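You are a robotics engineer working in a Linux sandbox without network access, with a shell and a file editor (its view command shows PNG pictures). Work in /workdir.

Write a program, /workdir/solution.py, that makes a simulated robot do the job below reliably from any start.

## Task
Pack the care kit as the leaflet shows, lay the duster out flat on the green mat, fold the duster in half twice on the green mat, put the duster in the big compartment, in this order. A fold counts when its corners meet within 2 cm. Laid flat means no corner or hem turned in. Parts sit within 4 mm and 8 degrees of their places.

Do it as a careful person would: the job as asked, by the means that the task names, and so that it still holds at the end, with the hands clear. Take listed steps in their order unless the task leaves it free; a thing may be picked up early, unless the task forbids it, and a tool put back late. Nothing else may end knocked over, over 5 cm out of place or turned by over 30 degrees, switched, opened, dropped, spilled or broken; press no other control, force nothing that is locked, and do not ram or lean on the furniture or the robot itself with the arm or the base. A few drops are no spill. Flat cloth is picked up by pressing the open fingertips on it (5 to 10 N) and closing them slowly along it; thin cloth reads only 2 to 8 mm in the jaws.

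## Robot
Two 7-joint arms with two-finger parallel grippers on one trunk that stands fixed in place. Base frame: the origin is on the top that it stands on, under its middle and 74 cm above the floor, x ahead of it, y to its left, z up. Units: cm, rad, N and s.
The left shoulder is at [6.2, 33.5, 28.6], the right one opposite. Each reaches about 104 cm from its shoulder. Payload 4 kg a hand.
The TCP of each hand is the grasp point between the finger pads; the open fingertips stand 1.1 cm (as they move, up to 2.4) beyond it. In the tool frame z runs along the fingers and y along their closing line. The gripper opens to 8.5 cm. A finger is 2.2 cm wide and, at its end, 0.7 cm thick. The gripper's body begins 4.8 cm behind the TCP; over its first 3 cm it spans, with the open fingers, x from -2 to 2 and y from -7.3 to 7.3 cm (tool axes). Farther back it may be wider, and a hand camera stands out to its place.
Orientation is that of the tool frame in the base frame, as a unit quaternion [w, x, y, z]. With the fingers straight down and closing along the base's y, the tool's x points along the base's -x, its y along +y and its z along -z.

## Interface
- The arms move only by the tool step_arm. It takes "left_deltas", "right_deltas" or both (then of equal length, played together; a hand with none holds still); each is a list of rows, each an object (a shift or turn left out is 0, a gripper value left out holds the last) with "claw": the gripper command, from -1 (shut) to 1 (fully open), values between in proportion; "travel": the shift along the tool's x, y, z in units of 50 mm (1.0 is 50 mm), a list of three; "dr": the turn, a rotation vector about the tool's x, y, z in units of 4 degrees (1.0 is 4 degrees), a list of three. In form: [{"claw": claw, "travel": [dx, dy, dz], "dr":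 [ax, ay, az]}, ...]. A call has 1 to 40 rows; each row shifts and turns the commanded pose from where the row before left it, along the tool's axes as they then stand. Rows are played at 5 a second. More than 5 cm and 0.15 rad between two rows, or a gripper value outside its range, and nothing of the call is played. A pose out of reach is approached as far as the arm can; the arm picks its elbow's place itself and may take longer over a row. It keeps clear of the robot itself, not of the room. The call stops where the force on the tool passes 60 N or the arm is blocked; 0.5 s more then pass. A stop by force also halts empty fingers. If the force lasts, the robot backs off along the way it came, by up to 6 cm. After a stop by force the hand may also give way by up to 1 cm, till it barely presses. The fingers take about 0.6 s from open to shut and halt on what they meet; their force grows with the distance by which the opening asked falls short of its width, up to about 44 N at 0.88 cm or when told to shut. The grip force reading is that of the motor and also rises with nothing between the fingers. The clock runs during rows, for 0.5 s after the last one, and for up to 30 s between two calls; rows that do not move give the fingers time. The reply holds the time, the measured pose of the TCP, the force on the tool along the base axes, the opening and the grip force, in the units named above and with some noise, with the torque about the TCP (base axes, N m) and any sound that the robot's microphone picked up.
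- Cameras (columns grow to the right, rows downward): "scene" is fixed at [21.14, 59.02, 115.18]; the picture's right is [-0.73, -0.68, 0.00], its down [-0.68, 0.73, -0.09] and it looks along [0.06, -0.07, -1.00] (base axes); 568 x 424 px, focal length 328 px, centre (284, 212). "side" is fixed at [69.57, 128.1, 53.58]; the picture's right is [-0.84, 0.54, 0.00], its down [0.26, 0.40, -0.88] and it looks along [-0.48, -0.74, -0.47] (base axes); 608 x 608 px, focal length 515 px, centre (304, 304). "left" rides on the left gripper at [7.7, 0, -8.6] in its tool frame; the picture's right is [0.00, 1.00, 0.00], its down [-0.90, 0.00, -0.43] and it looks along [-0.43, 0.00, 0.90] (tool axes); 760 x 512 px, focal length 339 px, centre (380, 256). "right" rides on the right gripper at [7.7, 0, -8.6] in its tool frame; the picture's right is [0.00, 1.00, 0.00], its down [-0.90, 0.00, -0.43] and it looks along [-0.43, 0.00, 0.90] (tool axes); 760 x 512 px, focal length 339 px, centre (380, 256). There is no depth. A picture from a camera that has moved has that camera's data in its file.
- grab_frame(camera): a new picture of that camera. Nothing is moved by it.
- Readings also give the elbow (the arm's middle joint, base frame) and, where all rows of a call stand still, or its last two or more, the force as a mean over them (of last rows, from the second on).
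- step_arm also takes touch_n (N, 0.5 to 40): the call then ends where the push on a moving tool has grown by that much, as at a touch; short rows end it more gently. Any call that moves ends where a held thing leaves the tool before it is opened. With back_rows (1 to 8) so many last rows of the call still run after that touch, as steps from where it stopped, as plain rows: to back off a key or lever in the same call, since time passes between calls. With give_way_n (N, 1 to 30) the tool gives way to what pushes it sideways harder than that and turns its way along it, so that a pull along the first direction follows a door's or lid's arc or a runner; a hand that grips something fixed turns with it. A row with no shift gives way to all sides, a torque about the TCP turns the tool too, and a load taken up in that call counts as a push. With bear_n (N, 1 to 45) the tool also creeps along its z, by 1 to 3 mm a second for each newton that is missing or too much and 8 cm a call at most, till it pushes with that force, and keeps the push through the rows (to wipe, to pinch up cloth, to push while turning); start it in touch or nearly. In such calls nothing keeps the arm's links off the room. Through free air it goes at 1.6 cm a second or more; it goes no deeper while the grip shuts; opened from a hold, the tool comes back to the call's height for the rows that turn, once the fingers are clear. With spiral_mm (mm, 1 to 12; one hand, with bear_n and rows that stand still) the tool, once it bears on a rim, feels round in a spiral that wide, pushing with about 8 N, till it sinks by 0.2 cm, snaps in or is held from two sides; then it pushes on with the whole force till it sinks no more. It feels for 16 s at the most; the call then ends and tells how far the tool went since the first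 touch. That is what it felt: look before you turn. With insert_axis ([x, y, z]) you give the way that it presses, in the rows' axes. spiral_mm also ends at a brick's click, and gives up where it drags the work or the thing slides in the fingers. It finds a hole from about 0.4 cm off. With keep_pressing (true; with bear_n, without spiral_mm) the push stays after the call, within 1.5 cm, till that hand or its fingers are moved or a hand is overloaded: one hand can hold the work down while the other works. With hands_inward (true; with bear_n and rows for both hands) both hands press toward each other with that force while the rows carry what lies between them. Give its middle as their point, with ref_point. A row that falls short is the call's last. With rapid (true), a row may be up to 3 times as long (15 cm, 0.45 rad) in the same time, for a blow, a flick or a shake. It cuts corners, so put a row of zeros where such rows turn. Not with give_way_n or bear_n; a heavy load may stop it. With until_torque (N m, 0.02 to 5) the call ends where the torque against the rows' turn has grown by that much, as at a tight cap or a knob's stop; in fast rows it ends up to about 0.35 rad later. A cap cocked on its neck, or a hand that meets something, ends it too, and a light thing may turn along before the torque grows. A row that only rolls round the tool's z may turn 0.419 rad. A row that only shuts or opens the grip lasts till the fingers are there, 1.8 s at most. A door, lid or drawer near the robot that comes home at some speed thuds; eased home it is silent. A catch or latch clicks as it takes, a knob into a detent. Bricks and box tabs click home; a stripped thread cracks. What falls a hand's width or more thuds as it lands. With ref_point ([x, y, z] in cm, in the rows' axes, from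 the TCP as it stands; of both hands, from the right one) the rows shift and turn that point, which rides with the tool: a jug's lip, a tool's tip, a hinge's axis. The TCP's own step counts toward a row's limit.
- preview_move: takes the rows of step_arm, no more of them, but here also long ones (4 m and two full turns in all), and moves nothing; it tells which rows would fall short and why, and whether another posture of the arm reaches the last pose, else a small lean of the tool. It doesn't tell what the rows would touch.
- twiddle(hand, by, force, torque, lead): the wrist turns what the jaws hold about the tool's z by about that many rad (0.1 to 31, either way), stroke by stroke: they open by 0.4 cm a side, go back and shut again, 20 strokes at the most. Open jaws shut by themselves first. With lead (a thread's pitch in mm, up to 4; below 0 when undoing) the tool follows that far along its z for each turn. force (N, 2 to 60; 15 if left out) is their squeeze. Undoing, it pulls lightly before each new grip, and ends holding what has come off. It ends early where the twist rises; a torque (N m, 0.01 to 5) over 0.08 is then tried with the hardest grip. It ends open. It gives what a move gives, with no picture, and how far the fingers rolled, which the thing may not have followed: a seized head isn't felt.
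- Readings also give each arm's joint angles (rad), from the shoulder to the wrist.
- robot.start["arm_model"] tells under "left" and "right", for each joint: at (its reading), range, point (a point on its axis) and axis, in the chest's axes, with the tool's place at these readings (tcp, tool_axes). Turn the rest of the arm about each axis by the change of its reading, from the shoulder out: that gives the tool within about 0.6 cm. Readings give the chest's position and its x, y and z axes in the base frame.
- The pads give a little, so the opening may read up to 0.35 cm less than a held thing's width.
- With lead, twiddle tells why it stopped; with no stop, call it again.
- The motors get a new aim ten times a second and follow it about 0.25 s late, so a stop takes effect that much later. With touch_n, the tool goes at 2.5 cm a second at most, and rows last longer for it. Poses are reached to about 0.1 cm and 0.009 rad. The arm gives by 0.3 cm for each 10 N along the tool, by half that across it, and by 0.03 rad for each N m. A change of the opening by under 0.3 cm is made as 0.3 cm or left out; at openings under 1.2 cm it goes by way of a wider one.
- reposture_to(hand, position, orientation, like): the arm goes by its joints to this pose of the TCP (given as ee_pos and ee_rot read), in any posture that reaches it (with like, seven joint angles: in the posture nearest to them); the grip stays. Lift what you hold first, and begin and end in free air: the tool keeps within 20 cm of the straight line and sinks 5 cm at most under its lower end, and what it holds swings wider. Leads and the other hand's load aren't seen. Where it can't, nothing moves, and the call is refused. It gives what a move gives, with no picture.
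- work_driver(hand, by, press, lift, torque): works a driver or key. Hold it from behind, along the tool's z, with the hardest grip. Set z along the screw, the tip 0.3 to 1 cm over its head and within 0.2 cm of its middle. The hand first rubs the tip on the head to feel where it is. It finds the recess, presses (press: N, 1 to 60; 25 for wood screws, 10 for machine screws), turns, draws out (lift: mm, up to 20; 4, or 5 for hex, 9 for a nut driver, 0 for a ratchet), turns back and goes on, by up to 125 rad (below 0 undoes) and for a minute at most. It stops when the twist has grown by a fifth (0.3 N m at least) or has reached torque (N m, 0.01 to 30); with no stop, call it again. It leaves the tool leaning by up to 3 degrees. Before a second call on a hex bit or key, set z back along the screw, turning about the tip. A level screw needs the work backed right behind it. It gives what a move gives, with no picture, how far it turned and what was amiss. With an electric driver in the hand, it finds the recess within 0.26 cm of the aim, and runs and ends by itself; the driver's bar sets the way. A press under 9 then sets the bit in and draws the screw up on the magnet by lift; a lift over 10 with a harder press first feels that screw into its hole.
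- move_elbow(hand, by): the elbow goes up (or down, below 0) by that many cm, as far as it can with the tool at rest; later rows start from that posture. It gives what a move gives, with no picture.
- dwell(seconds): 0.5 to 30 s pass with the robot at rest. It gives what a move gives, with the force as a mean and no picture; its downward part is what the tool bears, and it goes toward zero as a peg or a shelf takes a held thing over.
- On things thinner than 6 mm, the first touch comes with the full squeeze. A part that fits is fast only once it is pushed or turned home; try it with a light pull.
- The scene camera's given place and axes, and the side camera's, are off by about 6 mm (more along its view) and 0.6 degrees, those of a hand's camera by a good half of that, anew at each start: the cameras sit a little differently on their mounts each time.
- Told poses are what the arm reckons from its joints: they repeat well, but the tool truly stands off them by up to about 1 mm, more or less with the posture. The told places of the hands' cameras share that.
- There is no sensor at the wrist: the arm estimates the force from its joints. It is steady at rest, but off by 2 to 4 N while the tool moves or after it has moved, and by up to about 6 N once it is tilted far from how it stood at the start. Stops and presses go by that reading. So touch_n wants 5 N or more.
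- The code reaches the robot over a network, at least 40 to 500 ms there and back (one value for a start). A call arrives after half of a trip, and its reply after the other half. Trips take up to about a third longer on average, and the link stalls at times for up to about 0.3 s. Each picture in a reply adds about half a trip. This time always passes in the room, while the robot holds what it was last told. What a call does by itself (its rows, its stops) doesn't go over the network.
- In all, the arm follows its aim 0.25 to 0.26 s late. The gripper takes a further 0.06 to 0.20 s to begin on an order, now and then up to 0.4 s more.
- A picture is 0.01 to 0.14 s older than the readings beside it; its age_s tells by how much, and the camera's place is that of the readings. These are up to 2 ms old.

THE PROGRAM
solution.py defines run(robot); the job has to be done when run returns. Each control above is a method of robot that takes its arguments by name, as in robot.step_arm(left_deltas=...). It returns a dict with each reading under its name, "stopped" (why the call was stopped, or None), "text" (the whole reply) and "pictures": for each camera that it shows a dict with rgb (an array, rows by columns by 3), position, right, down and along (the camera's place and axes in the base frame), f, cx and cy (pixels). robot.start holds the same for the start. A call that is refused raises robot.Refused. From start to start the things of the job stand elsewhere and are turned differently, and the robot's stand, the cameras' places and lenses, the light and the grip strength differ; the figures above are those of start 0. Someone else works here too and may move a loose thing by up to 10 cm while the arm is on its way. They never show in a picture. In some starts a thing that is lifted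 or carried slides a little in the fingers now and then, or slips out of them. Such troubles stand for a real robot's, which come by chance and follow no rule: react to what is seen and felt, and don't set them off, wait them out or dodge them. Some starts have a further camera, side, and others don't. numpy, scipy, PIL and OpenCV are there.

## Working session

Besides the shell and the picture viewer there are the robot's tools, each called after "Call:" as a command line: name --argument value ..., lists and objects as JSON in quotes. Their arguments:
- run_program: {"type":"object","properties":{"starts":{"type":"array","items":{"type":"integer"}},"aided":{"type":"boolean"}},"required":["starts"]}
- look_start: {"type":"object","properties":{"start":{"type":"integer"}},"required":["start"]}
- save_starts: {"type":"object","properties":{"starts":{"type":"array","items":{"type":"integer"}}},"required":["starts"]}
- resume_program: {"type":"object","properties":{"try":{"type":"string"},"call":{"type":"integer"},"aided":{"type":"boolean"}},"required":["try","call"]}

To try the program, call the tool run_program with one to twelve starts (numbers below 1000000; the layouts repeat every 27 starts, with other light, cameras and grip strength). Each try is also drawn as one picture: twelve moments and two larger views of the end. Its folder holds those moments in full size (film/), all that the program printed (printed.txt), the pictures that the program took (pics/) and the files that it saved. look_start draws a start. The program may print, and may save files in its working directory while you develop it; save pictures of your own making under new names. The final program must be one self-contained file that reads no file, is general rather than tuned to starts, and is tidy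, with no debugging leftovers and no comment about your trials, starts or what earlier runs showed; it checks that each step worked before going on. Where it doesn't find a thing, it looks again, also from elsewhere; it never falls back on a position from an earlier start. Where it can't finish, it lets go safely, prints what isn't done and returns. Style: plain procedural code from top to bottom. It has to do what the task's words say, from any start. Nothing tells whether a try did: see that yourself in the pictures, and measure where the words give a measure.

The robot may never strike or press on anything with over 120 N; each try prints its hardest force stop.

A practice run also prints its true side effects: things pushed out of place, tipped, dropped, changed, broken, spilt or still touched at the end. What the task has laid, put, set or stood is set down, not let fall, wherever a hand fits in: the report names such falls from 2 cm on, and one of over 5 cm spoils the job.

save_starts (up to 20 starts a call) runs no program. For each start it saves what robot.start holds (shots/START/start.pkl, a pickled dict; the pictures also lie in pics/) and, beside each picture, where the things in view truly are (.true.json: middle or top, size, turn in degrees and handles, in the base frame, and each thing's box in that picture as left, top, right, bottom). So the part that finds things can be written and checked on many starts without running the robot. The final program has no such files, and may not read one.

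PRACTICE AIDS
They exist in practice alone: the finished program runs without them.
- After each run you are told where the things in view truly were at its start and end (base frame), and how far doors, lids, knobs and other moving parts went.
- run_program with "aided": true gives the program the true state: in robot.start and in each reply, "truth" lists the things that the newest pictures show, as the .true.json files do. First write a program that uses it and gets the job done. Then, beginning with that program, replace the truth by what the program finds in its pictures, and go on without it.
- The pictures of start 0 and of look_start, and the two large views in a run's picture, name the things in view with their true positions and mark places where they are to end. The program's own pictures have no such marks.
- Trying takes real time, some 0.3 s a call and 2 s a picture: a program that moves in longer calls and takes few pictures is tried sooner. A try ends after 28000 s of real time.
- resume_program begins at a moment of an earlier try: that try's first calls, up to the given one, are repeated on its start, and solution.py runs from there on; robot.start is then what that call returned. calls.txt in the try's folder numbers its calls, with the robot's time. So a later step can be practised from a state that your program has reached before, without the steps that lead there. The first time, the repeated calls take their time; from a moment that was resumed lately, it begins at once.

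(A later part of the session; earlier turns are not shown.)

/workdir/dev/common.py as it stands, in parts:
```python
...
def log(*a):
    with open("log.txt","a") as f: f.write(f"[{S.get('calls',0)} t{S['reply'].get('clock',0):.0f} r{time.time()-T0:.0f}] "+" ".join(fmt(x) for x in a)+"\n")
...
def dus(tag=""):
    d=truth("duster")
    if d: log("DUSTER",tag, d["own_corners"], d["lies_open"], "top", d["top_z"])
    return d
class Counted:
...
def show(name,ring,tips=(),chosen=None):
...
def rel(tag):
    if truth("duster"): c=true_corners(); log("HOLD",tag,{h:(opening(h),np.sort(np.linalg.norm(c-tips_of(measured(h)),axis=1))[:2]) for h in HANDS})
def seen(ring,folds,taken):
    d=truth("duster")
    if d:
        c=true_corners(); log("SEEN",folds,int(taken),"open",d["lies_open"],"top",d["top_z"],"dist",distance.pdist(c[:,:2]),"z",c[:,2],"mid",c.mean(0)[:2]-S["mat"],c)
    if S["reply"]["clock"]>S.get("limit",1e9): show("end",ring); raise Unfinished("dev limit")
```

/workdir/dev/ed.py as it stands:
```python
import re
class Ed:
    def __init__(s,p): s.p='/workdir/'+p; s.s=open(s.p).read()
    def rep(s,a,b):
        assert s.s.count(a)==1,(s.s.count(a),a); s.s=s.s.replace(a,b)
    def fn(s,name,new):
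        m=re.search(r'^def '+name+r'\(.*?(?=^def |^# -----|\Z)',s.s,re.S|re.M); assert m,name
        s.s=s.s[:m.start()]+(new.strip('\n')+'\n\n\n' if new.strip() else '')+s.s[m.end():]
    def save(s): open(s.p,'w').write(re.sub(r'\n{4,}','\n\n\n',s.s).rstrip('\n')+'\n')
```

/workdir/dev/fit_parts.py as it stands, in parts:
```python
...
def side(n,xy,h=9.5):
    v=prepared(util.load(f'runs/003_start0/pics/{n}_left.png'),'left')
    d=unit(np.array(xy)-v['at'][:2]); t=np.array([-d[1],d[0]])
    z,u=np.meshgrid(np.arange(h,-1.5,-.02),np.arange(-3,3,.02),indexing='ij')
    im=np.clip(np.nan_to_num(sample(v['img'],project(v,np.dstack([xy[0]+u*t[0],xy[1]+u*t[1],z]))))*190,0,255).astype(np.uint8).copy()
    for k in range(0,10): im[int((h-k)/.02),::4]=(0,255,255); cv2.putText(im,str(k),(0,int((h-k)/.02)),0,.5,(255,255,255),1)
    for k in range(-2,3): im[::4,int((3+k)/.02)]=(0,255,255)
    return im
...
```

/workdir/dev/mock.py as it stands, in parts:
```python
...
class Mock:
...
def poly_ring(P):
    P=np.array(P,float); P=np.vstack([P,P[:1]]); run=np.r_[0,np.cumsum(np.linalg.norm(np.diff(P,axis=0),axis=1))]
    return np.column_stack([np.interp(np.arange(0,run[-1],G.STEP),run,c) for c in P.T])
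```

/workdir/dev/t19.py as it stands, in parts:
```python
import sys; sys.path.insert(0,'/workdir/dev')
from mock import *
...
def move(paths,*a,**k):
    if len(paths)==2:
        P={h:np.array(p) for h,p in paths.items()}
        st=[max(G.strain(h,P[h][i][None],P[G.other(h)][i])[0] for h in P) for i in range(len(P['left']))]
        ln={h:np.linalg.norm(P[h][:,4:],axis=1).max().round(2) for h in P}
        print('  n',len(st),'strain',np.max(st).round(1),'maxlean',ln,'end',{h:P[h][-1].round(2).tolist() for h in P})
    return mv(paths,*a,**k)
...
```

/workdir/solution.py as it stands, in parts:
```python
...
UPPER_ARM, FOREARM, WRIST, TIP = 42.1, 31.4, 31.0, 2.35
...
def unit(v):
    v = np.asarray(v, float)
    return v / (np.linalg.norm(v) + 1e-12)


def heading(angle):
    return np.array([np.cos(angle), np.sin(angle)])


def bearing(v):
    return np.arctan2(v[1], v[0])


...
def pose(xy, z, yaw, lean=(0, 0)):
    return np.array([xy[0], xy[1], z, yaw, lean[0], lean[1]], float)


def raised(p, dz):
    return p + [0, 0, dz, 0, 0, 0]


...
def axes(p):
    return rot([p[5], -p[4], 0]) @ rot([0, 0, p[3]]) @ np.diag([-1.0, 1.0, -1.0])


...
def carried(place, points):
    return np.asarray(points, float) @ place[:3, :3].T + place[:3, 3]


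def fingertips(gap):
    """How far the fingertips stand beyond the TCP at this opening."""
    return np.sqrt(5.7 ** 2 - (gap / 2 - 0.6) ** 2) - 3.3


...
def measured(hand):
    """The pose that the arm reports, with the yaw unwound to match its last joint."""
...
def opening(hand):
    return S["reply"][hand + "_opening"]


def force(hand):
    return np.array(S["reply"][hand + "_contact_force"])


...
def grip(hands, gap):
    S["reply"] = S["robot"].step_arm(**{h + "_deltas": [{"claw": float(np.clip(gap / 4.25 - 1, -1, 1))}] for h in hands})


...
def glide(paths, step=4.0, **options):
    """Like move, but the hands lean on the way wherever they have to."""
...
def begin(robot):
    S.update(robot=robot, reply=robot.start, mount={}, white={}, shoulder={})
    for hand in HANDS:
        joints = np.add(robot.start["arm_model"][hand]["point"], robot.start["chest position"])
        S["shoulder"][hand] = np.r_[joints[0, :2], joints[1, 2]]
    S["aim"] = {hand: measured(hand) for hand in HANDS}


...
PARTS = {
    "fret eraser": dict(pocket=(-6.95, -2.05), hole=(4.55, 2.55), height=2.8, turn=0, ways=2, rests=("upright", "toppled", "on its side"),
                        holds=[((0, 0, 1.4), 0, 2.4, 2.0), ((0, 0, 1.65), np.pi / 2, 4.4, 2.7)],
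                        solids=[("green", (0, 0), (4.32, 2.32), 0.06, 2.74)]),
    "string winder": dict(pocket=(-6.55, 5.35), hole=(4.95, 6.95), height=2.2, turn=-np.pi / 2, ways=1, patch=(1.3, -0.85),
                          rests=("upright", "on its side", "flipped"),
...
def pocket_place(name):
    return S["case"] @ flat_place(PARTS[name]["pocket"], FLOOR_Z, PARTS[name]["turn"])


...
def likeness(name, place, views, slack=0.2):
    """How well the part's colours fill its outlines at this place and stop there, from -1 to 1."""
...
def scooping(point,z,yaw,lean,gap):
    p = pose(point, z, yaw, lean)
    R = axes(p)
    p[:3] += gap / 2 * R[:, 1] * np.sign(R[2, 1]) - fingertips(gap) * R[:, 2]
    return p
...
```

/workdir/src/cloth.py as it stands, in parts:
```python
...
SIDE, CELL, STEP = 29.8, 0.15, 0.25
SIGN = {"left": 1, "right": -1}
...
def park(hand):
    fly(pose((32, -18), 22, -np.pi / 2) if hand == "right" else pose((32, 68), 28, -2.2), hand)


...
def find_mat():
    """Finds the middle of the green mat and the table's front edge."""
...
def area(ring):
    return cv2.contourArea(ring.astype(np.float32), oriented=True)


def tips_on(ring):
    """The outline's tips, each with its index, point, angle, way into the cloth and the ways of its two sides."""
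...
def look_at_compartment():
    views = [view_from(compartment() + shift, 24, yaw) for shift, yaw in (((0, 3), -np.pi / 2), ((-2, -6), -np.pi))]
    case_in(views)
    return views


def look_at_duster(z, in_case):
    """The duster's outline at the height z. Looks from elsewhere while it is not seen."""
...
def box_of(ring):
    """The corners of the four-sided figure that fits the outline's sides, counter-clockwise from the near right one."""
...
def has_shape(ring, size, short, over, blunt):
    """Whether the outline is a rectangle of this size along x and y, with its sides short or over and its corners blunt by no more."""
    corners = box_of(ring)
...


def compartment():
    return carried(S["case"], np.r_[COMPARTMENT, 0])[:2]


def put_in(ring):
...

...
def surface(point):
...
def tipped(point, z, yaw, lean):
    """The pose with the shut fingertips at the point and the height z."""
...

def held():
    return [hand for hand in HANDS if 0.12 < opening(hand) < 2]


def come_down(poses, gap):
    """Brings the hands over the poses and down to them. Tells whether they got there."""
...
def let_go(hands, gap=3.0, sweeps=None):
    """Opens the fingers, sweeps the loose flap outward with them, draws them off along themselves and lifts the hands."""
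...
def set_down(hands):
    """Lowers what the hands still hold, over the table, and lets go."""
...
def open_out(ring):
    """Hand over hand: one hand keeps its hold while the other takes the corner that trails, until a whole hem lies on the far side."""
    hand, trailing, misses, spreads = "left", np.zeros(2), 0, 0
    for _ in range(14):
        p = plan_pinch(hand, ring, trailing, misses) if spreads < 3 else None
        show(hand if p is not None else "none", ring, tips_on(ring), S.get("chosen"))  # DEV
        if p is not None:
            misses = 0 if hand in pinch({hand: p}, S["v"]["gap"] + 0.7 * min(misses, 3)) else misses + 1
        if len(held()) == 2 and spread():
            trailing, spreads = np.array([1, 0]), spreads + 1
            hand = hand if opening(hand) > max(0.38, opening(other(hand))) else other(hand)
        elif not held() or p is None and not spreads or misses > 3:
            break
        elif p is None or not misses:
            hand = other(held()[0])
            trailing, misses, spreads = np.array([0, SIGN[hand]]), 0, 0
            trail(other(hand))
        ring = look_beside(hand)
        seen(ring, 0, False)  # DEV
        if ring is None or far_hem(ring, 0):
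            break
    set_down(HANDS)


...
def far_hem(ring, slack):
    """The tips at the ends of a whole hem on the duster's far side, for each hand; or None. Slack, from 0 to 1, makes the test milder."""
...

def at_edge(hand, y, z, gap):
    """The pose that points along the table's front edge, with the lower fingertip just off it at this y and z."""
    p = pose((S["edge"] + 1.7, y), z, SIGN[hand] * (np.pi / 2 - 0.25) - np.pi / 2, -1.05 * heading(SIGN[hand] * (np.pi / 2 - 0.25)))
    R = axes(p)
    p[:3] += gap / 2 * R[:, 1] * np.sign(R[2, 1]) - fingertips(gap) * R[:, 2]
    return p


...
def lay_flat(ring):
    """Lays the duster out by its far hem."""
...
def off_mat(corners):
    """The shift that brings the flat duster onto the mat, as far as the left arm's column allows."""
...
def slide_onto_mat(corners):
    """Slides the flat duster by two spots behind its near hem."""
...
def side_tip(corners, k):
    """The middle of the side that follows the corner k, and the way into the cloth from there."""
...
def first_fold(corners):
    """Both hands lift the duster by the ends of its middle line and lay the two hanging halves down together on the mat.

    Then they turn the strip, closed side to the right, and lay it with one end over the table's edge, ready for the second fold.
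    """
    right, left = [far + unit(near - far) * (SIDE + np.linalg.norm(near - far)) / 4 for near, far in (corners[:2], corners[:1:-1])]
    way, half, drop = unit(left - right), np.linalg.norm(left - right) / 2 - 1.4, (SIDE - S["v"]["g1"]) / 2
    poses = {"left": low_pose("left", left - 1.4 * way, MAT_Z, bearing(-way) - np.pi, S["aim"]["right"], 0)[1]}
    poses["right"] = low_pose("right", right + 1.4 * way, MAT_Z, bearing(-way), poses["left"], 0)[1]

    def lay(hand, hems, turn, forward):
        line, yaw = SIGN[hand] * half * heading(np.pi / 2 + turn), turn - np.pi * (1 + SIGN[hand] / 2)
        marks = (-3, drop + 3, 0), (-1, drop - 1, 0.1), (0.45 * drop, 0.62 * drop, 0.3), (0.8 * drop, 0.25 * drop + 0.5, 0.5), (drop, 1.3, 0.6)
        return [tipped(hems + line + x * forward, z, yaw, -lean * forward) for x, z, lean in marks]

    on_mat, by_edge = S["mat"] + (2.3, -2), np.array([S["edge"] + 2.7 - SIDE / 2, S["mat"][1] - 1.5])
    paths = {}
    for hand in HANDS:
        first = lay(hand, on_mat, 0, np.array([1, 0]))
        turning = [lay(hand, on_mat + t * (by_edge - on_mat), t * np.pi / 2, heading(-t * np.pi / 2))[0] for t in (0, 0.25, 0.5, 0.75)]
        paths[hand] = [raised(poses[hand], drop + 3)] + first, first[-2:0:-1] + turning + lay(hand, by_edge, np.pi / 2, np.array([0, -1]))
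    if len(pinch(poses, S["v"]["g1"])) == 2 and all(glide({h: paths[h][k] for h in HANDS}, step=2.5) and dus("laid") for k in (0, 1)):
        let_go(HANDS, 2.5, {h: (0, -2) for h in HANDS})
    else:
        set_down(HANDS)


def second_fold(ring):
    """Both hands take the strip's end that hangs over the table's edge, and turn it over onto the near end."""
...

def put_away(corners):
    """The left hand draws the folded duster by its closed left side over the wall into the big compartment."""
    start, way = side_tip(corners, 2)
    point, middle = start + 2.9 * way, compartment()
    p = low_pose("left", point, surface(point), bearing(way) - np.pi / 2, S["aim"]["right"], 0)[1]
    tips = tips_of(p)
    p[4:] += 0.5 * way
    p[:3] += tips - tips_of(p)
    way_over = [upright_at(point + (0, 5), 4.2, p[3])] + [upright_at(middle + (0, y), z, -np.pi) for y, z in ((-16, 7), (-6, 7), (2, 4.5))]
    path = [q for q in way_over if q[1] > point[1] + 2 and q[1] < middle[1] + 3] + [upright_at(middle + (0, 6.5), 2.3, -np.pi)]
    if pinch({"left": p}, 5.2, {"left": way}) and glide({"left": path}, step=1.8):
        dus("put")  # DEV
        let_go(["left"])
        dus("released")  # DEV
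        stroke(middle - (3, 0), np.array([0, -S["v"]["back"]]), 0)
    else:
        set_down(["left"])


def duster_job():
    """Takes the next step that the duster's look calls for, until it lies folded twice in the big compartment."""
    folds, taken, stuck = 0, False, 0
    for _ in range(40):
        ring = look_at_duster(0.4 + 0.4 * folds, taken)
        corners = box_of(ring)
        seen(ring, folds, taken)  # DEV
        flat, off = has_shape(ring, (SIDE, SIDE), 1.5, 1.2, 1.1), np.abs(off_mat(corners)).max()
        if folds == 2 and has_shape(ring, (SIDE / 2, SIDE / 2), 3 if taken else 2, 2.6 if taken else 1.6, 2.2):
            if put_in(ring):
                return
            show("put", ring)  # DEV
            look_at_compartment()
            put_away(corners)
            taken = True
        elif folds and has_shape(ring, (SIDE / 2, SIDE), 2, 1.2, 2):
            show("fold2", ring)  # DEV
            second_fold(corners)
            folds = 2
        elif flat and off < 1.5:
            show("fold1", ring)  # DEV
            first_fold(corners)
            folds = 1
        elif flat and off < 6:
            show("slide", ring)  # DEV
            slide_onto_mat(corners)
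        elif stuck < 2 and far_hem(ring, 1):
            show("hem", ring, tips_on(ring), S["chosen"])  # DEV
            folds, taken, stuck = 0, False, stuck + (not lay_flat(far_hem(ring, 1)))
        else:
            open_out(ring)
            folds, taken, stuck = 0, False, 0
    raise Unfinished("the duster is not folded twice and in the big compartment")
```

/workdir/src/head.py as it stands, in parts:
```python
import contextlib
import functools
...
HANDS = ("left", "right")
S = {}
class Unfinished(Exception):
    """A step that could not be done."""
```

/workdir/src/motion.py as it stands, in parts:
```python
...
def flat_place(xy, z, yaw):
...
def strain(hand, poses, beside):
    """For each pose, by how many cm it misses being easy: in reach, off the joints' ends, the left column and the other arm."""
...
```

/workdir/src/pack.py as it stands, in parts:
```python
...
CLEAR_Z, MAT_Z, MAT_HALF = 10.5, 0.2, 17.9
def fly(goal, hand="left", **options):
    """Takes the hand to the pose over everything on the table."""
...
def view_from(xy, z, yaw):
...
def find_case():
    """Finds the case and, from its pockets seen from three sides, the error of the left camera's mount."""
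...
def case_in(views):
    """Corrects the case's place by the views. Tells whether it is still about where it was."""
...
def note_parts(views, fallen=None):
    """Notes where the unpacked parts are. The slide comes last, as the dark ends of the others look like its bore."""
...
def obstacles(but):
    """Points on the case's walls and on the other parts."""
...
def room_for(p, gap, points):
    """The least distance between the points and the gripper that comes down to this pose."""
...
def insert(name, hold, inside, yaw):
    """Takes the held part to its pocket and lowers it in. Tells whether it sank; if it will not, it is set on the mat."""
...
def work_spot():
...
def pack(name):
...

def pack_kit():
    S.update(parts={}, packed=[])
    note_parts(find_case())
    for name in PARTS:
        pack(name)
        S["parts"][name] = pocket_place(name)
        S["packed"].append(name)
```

View /tmp/a.png

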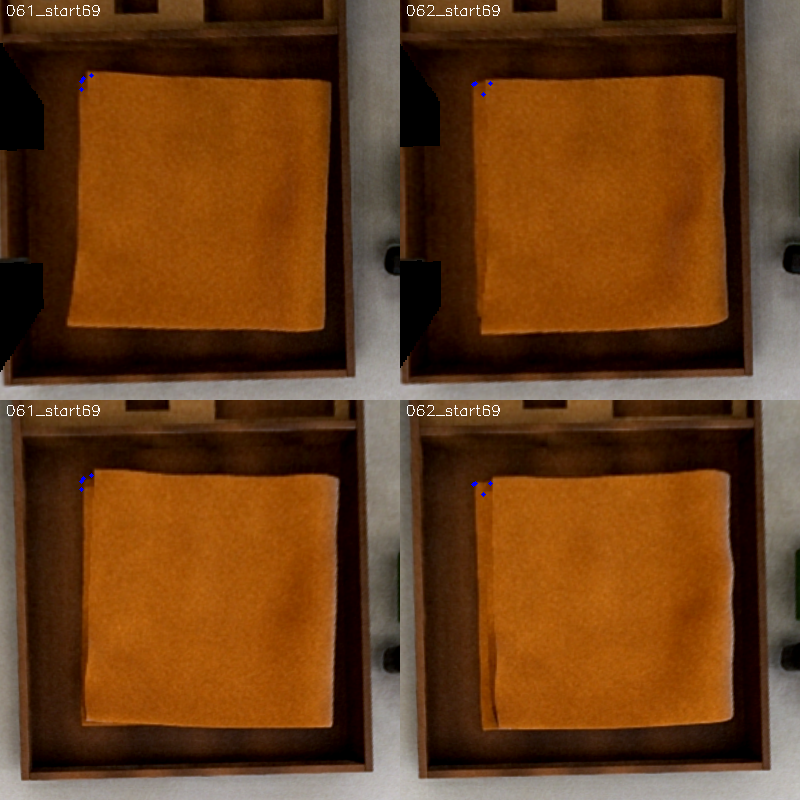

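```bash
cd /workdir; cp src/cloth.py dev/cloth_v5.py; cat > /tmp/p.py <<'EOF'
import sys; sys.path.insert(0,'/workdir/dev')
from ed import Ed
e=Ed('src/cloth.py')
e.fn('stroke','')
e.fn('pinch','''
def pinch(poses, gap):
    """Presses the open fingertips on the cloth, shuts them at the poses and lifts a little. Returns the hands that hold cloth."""
    gaps = gap * np.r_[1, np.linspace(1, 0, 7), 0, 0]
    paths = {h: [p + np.r_[(TIP - fingertips(g)) * axes(p)[:, 2], 0, 0, 0] for g in gaps] for h, p in poses.items()}
    if not come_down({h: raised(path[0], 0.2) for h, path in paths.items()}, gap):
        return []
    if not move(paths, gap=gaps, bear_n=7):
        grip(poses, 0)
    log("pinched", {h: (opening(h), force(h)[2], measured(h)[2] - poses[h][2]) for h in poses})  # DEV
    move({h: [raised(p, 2.5)] for h, p in poses.items()}, step=1)
    S["aim"].update({h: measured(h) for h in poses})
    rel("lifted")  # DEV
    return held()
''')
e.rep('S["v"]["gap"] + 0.7','4 + 0.7')
e.rep('''def held():''','''def scooping(point, z, yaw, lean, gap):
    """The pose, leaned along the closing line, with the lower fingertip at the point and the height z."""
    p = pose(point, z, yaw, lean)
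    R = axes(p)
    p[:3] += gap / 2 * R[:, 1] * np.sign(R[2, 1]) - fingertips(gap) * R[:, 2]
    return p


def held():''')
e.fn('at_edge','''
def at_edge(hand, y, z, gap):
    """The pose that points along the table's front edge, with the lower fingertip just off it at this y and z."""
    back = SIGN[hand] * (np.pi / 2 - 0.25)
    return scooping((S["edge"] + 1.7, y), z, back - np.pi / 2, -1.05 * heading(back), gap)
''')
e.rep('''    way, half, drop = unit(left - right), np.linalg.norm(left - right) / 2 - 1.4, (SIDE - S["v"]["g1"]) / 2
''','''    way, half, gap = unit(left - right), np.linalg.norm(left - right) / 2 - 1.4, 5.0
    drop = (SIDE - gap) / 2
''')
e.rep('''pinch(poses, S["v"]["g1"])) == 2 and all(glide({h: paths[h][k] for h in HANDS}, step=2.5) and dus("laid") for k in (0, 1)):''',
'''pinch(poses, gap)) == 2 and all(glide({h: paths[h][k] for h in HANDS}, step=2.5) for k in (0, 1)):
        dus("laid")  # DEV''')
e.fn('put_away','''
def put_away(corners, spine):
    """The left hand grips the standing loop of the last fold, on the side that faces about toward the angle spine.

    It draws the duster over the wall into the big compartment. Returns the angle toward which that side then faces.
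    """
    start, way = min((side_tip(corners, k) for k in range(4)), key=lambda side: side[1] @ heading(spine))
    spine, point, middle, gaps = bearing(-way), start + 0.8 * way, compartment(), 3.5 * np.r_[1, np.linspace(1, 0, 8), 0, 0]

    def at(spot, lean, gap):
        return scooping(spot, surface(start) + 0.7 * np.sin(lean) + 0.05, spine - np.pi / 2, lean * way, gap)

    lean = max((0.8, 0.6, 0.4, 0.2), key=lambda lean: min(0.2, room_for(at(start - 1.5 * way, lean, gaps[0]), gaps[0], obstacles(None))))
    marks = [(point - 0.5 * way, surface(start) + 2.3, 0), (point - 1.5 * way + (0, 3), 3.8, 0.3), (point - 0.5 * way + (0, 8), 4.8, 0.7)]
    marks = [mark for k, mark in enumerate(marks) if k == 0 or mark[0][1] < middle[1] - 8]
    marks += [(middle + (0, y), z, 1) for y, z in ((-19, 6), (-6, 6), (1, 4.5)) if middle[1] + y > marks[-1][0][1] + 2] + [(middle + (0, 5.7), 2.3, 1)]
    turns = [spine + t * (np.pi / 2 - spine) for _, _, t in marks]
    path = [tipped(spot, z, turn - np.pi / 2, -min(lean, 0.8 - 0.3 * t) * heading(turn)) for (spot, z, t), turn in zip(marks, turns)]
    if come_down({"left": at(start - 1.5 * way, lean, gaps[0])}, gaps[0]) and move({"left": [at(point, lean, gaps[0])]}, step=0.5):
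        move({"left": [at(point, lean, gap) for gap in gaps]}, gap=gaps)
        dus("scooped"); rel("scooped")  # DEV
    if held() and glide({"left": path}, step=1.8):
        dus("put")  # DEV
        let_go(["left"], 2.4)
    else:
        set_down(["left"])
    return S["aim"]["left"][3] + np.pi / 2
''')
e.fn('duster_job','''
def duster_job():
    """Takes the next step that the duster's look calls for, until it lies folded twice in the big compartment."""
    folds, spine, taken, steps = 0, 0, False, []
    while steps.count(open_out) < 10:
        ring = look_at_duster(0.4 + 0.3 * folds, taken)
        corners = box_of(ring)
        seen(ring, folds, taken)  # DEV
        tried = steps[::-1].index(open_out) if open_out in steps else len(steps)
        tries = collections.Counter(steps[len(steps) - tried:])
        flat, off = has_shape(ring, (SIDE, SIDE), 1.5, 1.2, 1.1), np.abs(off_mat(corners)).max()
        packet = folds == 2 and has_shape(ring, (SIDE / 2, SIDE / 2), 2.5, 1.3, 2)
        if packet and put_in(ring):
            show("done", ring)  # DEV
            return
        if packet and tries[put_away] < 4:
            show("put", ring)  # DEV
            look_at_compartment()
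            spine, taken, step = put_away(corners, spine), True, put_away
        elif folds and has_shape(ring, (SIDE, SIDE / 2), 2.5, 1.0, 2) and tries[second_fold] < 3:
            show("fold2", ring)  # DEV
            second_fold(ring)
            folds, spine, step = 2, 0, second_fold
        elif flat and (off < 1.5 or tries[slide_onto_mat] > 1 and off < 4) and tries[first_fold] < 3:
            show("fold1", ring)  # DEV
            first_fold(corners)
            folds, step = 1, first_fold
        elif flat and off < 6 and tries[slide_onto_mat] < 2:
            show("slide", ring)  # DEV
            slide_onto_mat(corners)
            step = slide_onto_mat
        elif far_hem(ring, 1) and tries[lay_flat] < (3 if area(ring) > 0.7 * SIDE ** 2 else not folds):
            show("hem", ring, tips_on(ring), S["chosen"])  # DEV
            lay_flat(ring)
            folds, taken, step = 0, False, lay_flat
        else:
            open_out(ring)
            folds, taken, step = 0, False, open_out
        steps.append(step)
    raise Unfinished("the duster is not folded twice and in the big compartment")
''')
e.save()
e=Ed('src/pack.py')
e.fn('pack_kit','''
def pack_kit():
    """Packs what is not in its pocket, in the leaflet's order, until a look over the tray shows every part in place."""
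    for _ in range(3):
        for name in PARTS:
            if name not in S["packed"]:
                pack(name)
                S["parts"][name] = pocket_place(name)
                S["packed"].append(name)
        tray = carried(S["case"], (-9.5, 0, 0))[:2]
        views = [view_from(tray + shift, 24, yaw) for shift, yaw in (((0, 9), -np.pi / 2), ((12, 0), -np.pi))]
        case_in(views)
        log("tray", [(likeness(name, pocket_place(name), views), [likeness(name, pocket_place(name), [v]) for v in views]) for name in PARTS])  # DEV
        S["packed"] = [name for name in PARTS if max(likeness(name, pocket_place(name), [view]) for view in views) > 0.15]
        if len(S["packed"]) == len(PARTS):
            return
    raise Unfinished("not every part stays in its pocket")
''')
e.save()
e=Ed('src/head.py'); e.rep('import contextlib','import collections\nimport contextlib'); e.save()
open('/workdir/src/main.py','w').write('''
# ---------------------------------------------------------------- the job

def give_up():
    """Sets down what the hands hold, over the mat where that is known, and lifts them clear."""
    for hand in HANDS:
        if 0.12 < opening(hand) < 5 and S["reply"][hand + "_gripper_force"] > 5:
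            now = S["aim"][hand]
            spot = work_spot() if hand == "left" and "mat" in S else now[:2]
            fly(pose(spot, max(now[2], CLEAR_Z + 2.5), now[3]), hand)
            move({hand: [raised(S["aim"][hand], TIP + 0.5 - S["aim"][hand][2])]}, step=0.5, touch_n=6)
        grip([hand], min(8.5, opening(hand) + 2))
        glide({hand: [raised(S["aim"][hand], max(0, 20 - S["aim"][hand][2]))]})


def run(robot):
    robot = Counted(robot)  # DEV
    begin(robot)
    S.update(parts={}, packed=[])
    S["limit"] = LIMIT  # DEV
    undone = ["packing the kit", "laying out, folding and putting away the duster", "the last check of the kit"]
    try:
        park("right")
        note_parts(find_case())
        find_mat()
        for step in (pack_kit, duster_job, pack_kit):
            step()
            log("STEP DONE", step.__name__)  # DEV
            undone.pop(0)
        print("Done: the kit is packed, and the duster lies folded twice in the big compartment.")
    except (Unfinished, robot.Refused) as trouble:
        print(f"Stopped, as {trouble}. Not done: {'; '.join(undone)}.")
        with contextlib.suppress(robot.Refused):
            give_up()
''')
EOF
python3 /tmp/p.py
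cat > dev/build.sh <<'EOF'
#!/bin/bash
# usage: build.sh experiment.py
cd /workdir; (for f in head motion see kit pack cloth main; do cat src/$f.py; echo; done; cat dev/common.py "$@") > solution.py; python3 -c "import solution"
EOF
cat > dev/final.py <<'EOF'
"""builds the clean solution.py"""
import re,subprocess
s="\n\n\n".join(open(f'/workdir/src/{f}.py').read().strip('\n') for f in "head motion see kit pack cloth main".split())+"\n"
s="\n".join(l for l in s.split("\n") if not l.rstrip().endswith("# DEV"))
s=re.sub(r'\n{4,}','\n\n\n',s)
open('/workdir/solution.py','w').write(s)
print(len(s.split("\n")),"lines; longest",max(map(len,s.split("\n"))))
subprocess.run("cd /workdir; python3 -c 'import solution'; python3 -m pyflakes solution.py 2>&1 | head",shell=True)
EOF
echo "LIMIT=1000" > dev/full.py; python3 dev/final.py; dev/build.sh dev/full.py; cat dev/sum.py; cat dev/t19.py; cat dev/vm.py; cat dev/off.py
```

```text
python3.13: No module named pyflakes
1475 lines; longest 156
"""sum.py RUN: one line per round"""
import sys,glob,re
num=lambda s:[float(x) for x in re.findall(r'-?\d+\.\d+',s)]
for d in sorted(glob.glob(f'/workdir/runs/{sys.argv[1]}_*')):
    if len(sys.argv)>2 and d.split('start')[1] not in sys.argv[2:]: continue
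    print('==',d.split('/')[-1],end=' '); line=''
    for l in open(d+'/log.txt'):
        b=l.split('] ',1)[1].strip()
        if b.startswith('VARIANT'): print(b[8:])
        elif b.startswith('SEEN'):
            n=num(b); print(line+' -> %.2f'%n[0]+(' z'+','.join('%.1f'%x for x in n[8:12]) if n[0]>.93 or b[5]!='0' else '')+(' d'+','.join('%.1f'%x for x in n[2:8]) if b[5]!='0' else ''),end=''); line='\n'; op=n[0]; fo=b[5]
        elif b.startswith('shape?'):
            n=num(b)
            if (op>.93 and n[0]>20) or (fo!='0' and n[0]<20): print(' | a%.2f %.2f s'%(n[2],n[3])+','.join('%.1f'%x for x in n[4:8])+' b'+','.join('%.1f'%x for x in n[8:12]),end='')
        elif b.startswith('ROUND'): line+=b[6:]
        elif b.startswith('HOLD'):
            n=num(b); line+=' ['+' '.join('%.2f@%.1f'%(n[k],n[k+1]) for k in (0,3) if n[k]<2.5)+']'
        elif b.startswith('SHORT') and 'changed by as much' not in b: line+=' SHORT'
        elif b.startswith('stretched'): n=num(b); line+=' span%.1f>%.1f'%(n[0],n[1])
        elif b.startswith('rim'): line+=' '+b
        elif b.startswith('DUSTER trailed'): line+=' trail'
        elif b.startswith(('DONE','FAIL')): line+=b
    print(line)
import sys; sys.path.insert(0,'/workdir/dev')
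from mock import *
os.makedirs('/tmp/m',exist_ok=True); os.chdir('/tmp/m'); os.system('rm -f *')
G.begin(G.Counted(Mock())); S=G.S; S['v']=dict(g1=4.5,back=2)
mv=G.move
def move(paths,*a,**k):
    if len(paths)==2:
        P={h:np.array(p) for h,p in paths.items()}
        st=[max(G.strain(h,P[h][i][None],P[G.other(h)][i])[0] for h in P) for i in range(len(P['left']))]
        ln={h:np.linalg.norm(P[h][:,4:],axis=1).max().round(2) for h in P}
        print('  n',len(st),'strain',np.max(st).round(1),'maxlean',ln,'end',{h:P[h][-1].round(2).tolist() for h in P})
    return mv(paths,*a,**k)
G.move=move
def R(x0,x1,y0,y1): return poly_ring([[x0,y0],[x1,y0],[x1,y1],[x0,y1]])
for mat in ((22.7,43),(17.7,43),(17.7,48),(22.7,38)):
    print("MAT",mat); S.update(mat=np.array(mat),edge=mat[0]+22.6,case=G.flat_place(np.add(mat,(1,29.5)),0,0)); mx,my=mat; y=min(my-2.5,44.5)
    G.park('right'); G.first_fold(G.box_of(R(11.4,41.2,y-15,y+15))); G.park('right'); G.fly(G.pose((36,13),35,-np.pi)); print(' fold2')
    G.second_fold(R(S['edge']+2.7-29.8,S['edge']+2,my-16.4,my-1.5))
"""vm.py RUN start[:lo-hi]...: montage of round pictures"""
import sys,glob,cv2,numpy as np
T=[]
for a in sys.argv[2:]:
    s,_,r=a.partition(':'); F=sorted(glob.glob(f'/workdir/runs/{sys.argv[1]}_start{s}/v??.png'))
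    if r: lo,hi=map(int,r.split('-')); F=F[lo-1:hi]
    for f in F:
        im=cv2.imread(f); cv2.putText(im,s,(310,15),0,0.5,(0,0,255),2); T.append(im)
n=6; T+=[np.zeros_like(T[0])]*(-len(T)%n)
cv2.imwrite('/tmp/a.png',np.vstack([np.hstack(T[i:i+n]) for i in range(0,len(T),n)]))
"""offline helpers: exec the src files into one namespace"""
import sys,glob,json,pickle
sys.path.insert(0,'/workdir/dev')
import util
def source(*names):
    g={}
    exec(compile("".join(open(f'/workdir/src/{n}.py').read() for n in names),'src','exec'),g)
    g['log']=lambda *a:None
    return g

import re,numpy as np,cv2
def old_view(G,path,gap=8.5):
    s=util.load(path); R=np.column_stack([s['right'],s['down'],s['along']])
    Rt=R@np.array([[0,-.9026,-.4305],[1,0,0],[0,-.4305,.9026]]).T
    T=np.eye(4); T[:3,:3]=Rt; T[:3,3]=s['position']-Rt@[7.7,0,-8.6]
    return G['prepared'](s,'left',T,gap)
def run_mount(d):
    v=[float(x) for x in re.findall(r'-?\d+\.\d+',[l for l in open(d+'/log.txt') if 'CASE' in l][0].split('CASE')[1])]
    return np.r_[v[3:6],np.radians(v[6:9])]
def kept(G,path):
    d=pickle.load(open(path,'rb')); d['rgb']=cv2.imdecode(d['png'],1)
    G['S'].update(mount=d['mount'],white=d['white'],case=d['case'],parts=d['parts'],mat=d['mat'],edge=d['edge'])
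    return G['prepared'](d,d['hand'],d['tool'],d['gap']),d
def rgb8(v,scale=1):
    im=np.clip(np.nan_to_num(v['img'],nan=.6)*190,0,255).astype(np.uint8)
    return cv2.resize(im,None,fx=scale,fy=scale,interpolation=cv2.INTER_CUBIC)
```

```bash
cd /workdir; cat dev/mock.py; cat > dev/t20.py <<'EOF'
import sys; sys.path.insert(0,'/workdir/dev')
from mock import *
os.makedirs('/tmp/m',exist_ok=True); os.chdir('/tmp/m'); os.system('rm -f *')
G.begin(G.Counted(Mock())); S=G.S
mv=G.move
def move(paths,*a,**k):
    P={h:np.array(p) for h,p in paths.items()}
    if 'left' in P and P['left'][:,2].min()<12:
        st=G.strain('left',P['left'],S['aim']['right'])
        print('  n',len(st),'strain',np.max(st).round(1),'lean',np.linalg.norm(P['left'][:,4:],axis=1).max().round(2),'end',P['left'][-1].round(2).tolist())
    return mv(paths,*a,**k)
G.move=move
def R(x0,x1,y0,y1): return poly_ring([[x0,y0],[x1,y0],[x1,y1],[x0,y1]])
for mat in ((22.7,43),(17.7,43),(17.7,48),(22.7,38)):
    print("MAT",mat); S.update(mat=np.array(mat),edge=mat[0]+22.6,case=G.flat_place(np.add(mat,(1,29.5)),0,0),parts={}); mx,my=mat
    S['parts']={n:G.pocket_place(n) for n in G.PARTS}
    G.park('right'); G.fly(G.pose((36,13),35,-np.pi)); print(G.put_away(G.box_of(R(mx-4.7,mx+10,my-15.5,my-.5)),0))
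    if mat==(22.7,43):
        for y in (55,60,64,72):
            print('resume',y); G.put_away(G.box_of(R(mx,mx+15,y-15,y)),1.4)
EOF
python3 dev/t20.py
```

```text
"""a kinematic stand-in for the robot: pictures are drawn from a polygon, to catch coding errors"""
import sys,pickle,numpy as np,cv2,os
sys.path.insert(0,'/workdir')
from scipy.spatial.transform import Rotation
import solution as G
class Mock:
    class Refused(Exception): pass
    def __init__(s):
        s.start=pickle.load(open('/workdir/shots/0/start.pkl','rb')); s.r={k:v for k,v in s.start.items()}; s.r['text']=''; s.r['stopped']=None
        s.yaw={h:None for h in G.HANDS}; s.n=0; s.hold=0.25
        s.start['truth']=[dict(name='duster',own_corners=[[0,0,0]]*4,lies_open=0,top_z=0)]
    def step_arm(s,left_deltas=None,right_deltas=None,**o):
        for h,rows in (('left',left_deltas),('right',right_deltas)):
            if not rows: continue
            assert len(rows)<=40
            p=np.array(s.r[h+'_ee_pos'],float); R=Rotation.from_quat(np.roll(s.r[h+'_ee_rot'],-1)).as_matrix()
            if s.yaw[h] is None: s.yaw[h]=G.S['aim'][h][3]
            for k,row in enumerate(rows):
                if o.get('touch_n')==6 and k>2: s.r['stopped']='touch'; break
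                t=np.array(row.get('travel',[0,0,0]))*5; d=np.array(row.get('dr',[0,0,0]))*np.radians(4)
                assert np.linalg.norm(t)<=5.001 and np.linalg.norm(d)<=.1501,(t,d)
                p=p+R@t; R=R@G.rot(d); q=G.pose_of(p,R,s.yaw[h]); s.yaw[h]=q[3]
                if 'claw' in row: s.r[h+'_opening']=max(s.hold,(row['claw']+1)*4.25)
                st=G.strain(h,q[None],G.S['aim'][G.other(h)])[0]
                if st>1.5 and not (left_deltas and right_deltas): print('strain',h,q.round(2),round(st,1))
            else: s.r['stopped']=None
            s.r[h+'_ee_pos']=p.tolist(); s.r[h+'_ee_rot']=np.roll(Rotation.from_matrix(R).as_quat(),1).tolist()
            az=G.bearing(p-G.WRIST*R[:,2]-G.S['shoulder'][h]); j=list(s.r[h+'_joint angles']); j[6]=(s.yaw[h]-az+np.pi)*(-1 if h=='left' else 1); s.r[h+'_joint angles']=j
            s.r[h+'_elbow']=G.skeleton(h,G.pose_of(p,R,s.yaw[h])[None])[0,-1].tolist()
        s.r['clock']+=0.6+0.2*len(left_deltas or right_deltas)
        return dict(s.r)
def poly_ring(P):
    P=np.array(P,float); P=np.vstack([P,P[:1]]); run=np.r_[0,np.cumsum(np.linalg.norm(np.diff(P,axis=0),axis=1))]
    return np.column_stack([np.interp(np.arange(0,run[-1],G.STEP),run,c) for c in P.T])
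MAT (22.7, 43)
  n 2 strain 0.0 lean 0.8 end [34.62, 35.0, 8.6, -1.57, -0.8, 0.0]
  n 4 strain 0.0 lean 0.8 end [34.62, 35.0, 3.6, -1.57, -0.8, 0.0]
  n 1 strain 0.0 lean 0.8 end [32.32, 35.0, 3.6, -1.57, -0.8, 0.0]
  n 11 strain 0.0 lean 0.8 end [33.6, 35.0, 2.4, -1.57, -0.8, 0.0]
  n 35 strain 0.0 lean 0.8 end [30.2, 79.33, 4.36, 0.0, -0.0, -0.5]
  n 5 strain 0.0 lean 0.5 end [30.2, 81.24, 13.87, 0.0, -0.0, -0.5]
1.5707963267948966
resume 55
  n 2 strain 0.0 lean 0.6 end [30.2, 56.34, 8.52, 0.0, 0.0, -0.6]
  n 4 strain 0.0 lean 0.6 end [30.2, 56.34, 3.52, 0.0, 0.0, -0.6]
  n 1 strain 0.0 lean 0.6 end [30.2, 54.04, 3.52, 0.0, 0.0, -0.6]
  n 11 strain 0.0 lean 0.6 end [30.2, 55.54, 2.6, 0.0, 0.0, -0.6]
  n 18 strain 0.0 lean 0.6 end [30.2, 79.33, 4.36, 0.0, -0.0, -0.5]
  n 5 strain 0.0 lean 0.5 end [30.2, 81.24, 13.87, 0.0, -0.0, -0.5]
resume 60
  n 2 strain 0.0 lean 0.2 end [30.2, 60.24, 7.97, -0.0, -0.0, -0.2]
  n 4 strain 0.0 lean 0.2 end [30.2, 60.24, 2.97, -0.0, -0.0, -0.2]
  n 1 strain 0.0 lean 0.2 end [30.2, 57.94, 2.97, -0.0, -0.0, -0.2]
  n 11 strain 0.0 lean 0.2 end [30.2, 59.67, 2.71, -0.0, -0.0, -0.2]
  n 14 strain 0.0 lean 0.2 end [30.2, 78.67, 4.6, 0.0, -0.0, -0.2]
  n 5 strain 0.0 lean 0.2 end [30.2, 79.46, 14.52, 0.0, -0.0, -0.2]
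resume 64
  n 2 strain 0.0 lean 0.8 end [30.2, 65.92, 9.0, 0.0, 0.0, -0.8]
  n 4 strain 0.0 lean 0.8 end [30.2, 65.92, 4.0, 0.0, 0.0, -0.8]
  n 1 strain 0.0 lean 0.8 end [30.2, 63.62, 4.0, 0.0, -0.0, -0.8]
  n 11 strain 0.0 lean 0.8 end [30.2, 64.9, 2.8, 0.0, -0.0, -0.8]
  n 12 strain 0.0 lean 0.8 end [30.2, 79.33, 4.36, 0.0, -0.0, -0.5]
  n 5 strain 0.0 lean 0.5 end [30.2, 81.24, 13.87, 0.0, -0.0, -0.5]
resume 72
  n 2 strain 1.1 lean 0.8 end [30.2, 73.92, 9.0, 0.0, 0.0, -0.8]
  n 4 strain 0.0 lean 0.8 end [30.2, 73.92, 4.0, 0.0, 0.0, -0.8]
  n 1 strain 0.0 lean 0.8 end [30.2, 71.62, 4.0, 0.0, 0.0, -0.8]
  n 11 strain 0.0 lean 0.8 end [30.2, 72.9, 2.8, 0.0, 0.0, -0.8]
  n 6 strain 0.0 lean 0.8 end [30.2, 79.33, 4.36, 0.0, -0.0, -0.5]
  n 5 strain 0.0 lean 0.5 end [30.2, 81.24, 13.87, 0.0, -0.0, -0.5]
MAT (17.7, 43)
  n 2 strain 0.0 lean 0.8 end [29.62, 35.0, 8.6, -1.57, -0.8, 0.0]
  n 4 strain 0.0 lean 0.8 end [29.62, 35.0, 3.6, -1.57, -0.8, 0.0]
  n 1 strain 0.0 lean 0.8 end [27.32, 35.0, 3.6, -1.57, -0.8, 0.0]
  n 11 strain 0.0 lean 0.8 end [28.6, 35.0, 2.4, -1.57, -0.8, 0.0]
  n 35 strain 0.0 lean 0.8 end [25.2, 79.33, 4.36, 0.0, -0.0, -0.5]
  n 5 strain 0.0 lean 0.5 end [25.2, 81.24, 13.87, 0.0, -0.0, -0.5]
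1.5707963267948966
MAT (17.7, 48)
  n 2 strain 0.0 lean 0.8 end [29.62, 40.0, 8.6, -1.57, -0.8, 0.0]
  n 4 strain 0.0 lean 0.8 end [29.62, 40.0, 3.6, -1.57, -0.8, 0.0]
  n 1 strain 0.0 lean 0.8 end [27.32, 40.0, 3.6, -1.57, -0.8, 0.0]
  n 11 strain 0.0 lean 0.8 end [28.6, 40.0, 2.4, -1.57, -0.8, 0.0]
  n 35 strain 0.0 lean 0.8 end [25.2, 84.33, 4.36, 0.0, -0.0, -0.5]
  n 5 strain 0.0 lean 0.5 end [25.2, 86.2, 13.89, 0.0, -0.0, -0.48]
1.5707963267948966
MAT (22.7, 38)
  n 2 strain 0.0 lean 0.8 end [34.62, 30.0, 8.6, -1.57, -0.8, 0.0]
  n 4 strain 0.0 lean 0.8 end [34.62, 30.0, 3.6, -1.57, -0.8, 0.0]
  n 1 strain 0.0 lean 0.8 end [32.32, 30.0, 3.6, -1.57, -0.8, 0.0]
  n 11 strain 0.0 lean 0.8 end [33.6, 30.0, 2.4, -1.57, -0.8, 0.0]
  n 35 strain 0.0 lean 0.8 end [30.2, 74.33, 4.36, 0.0, -0.0, -0.5]
  n 5 strain 0.0 lean 0.5 end [30.2, 76.24, 13.87, 0.0, -0.0, -0.5]
1.5707963267948966
```

```bash
cd /workdir
dev/build.sh dev/full.py
```

```text
(no output)
```

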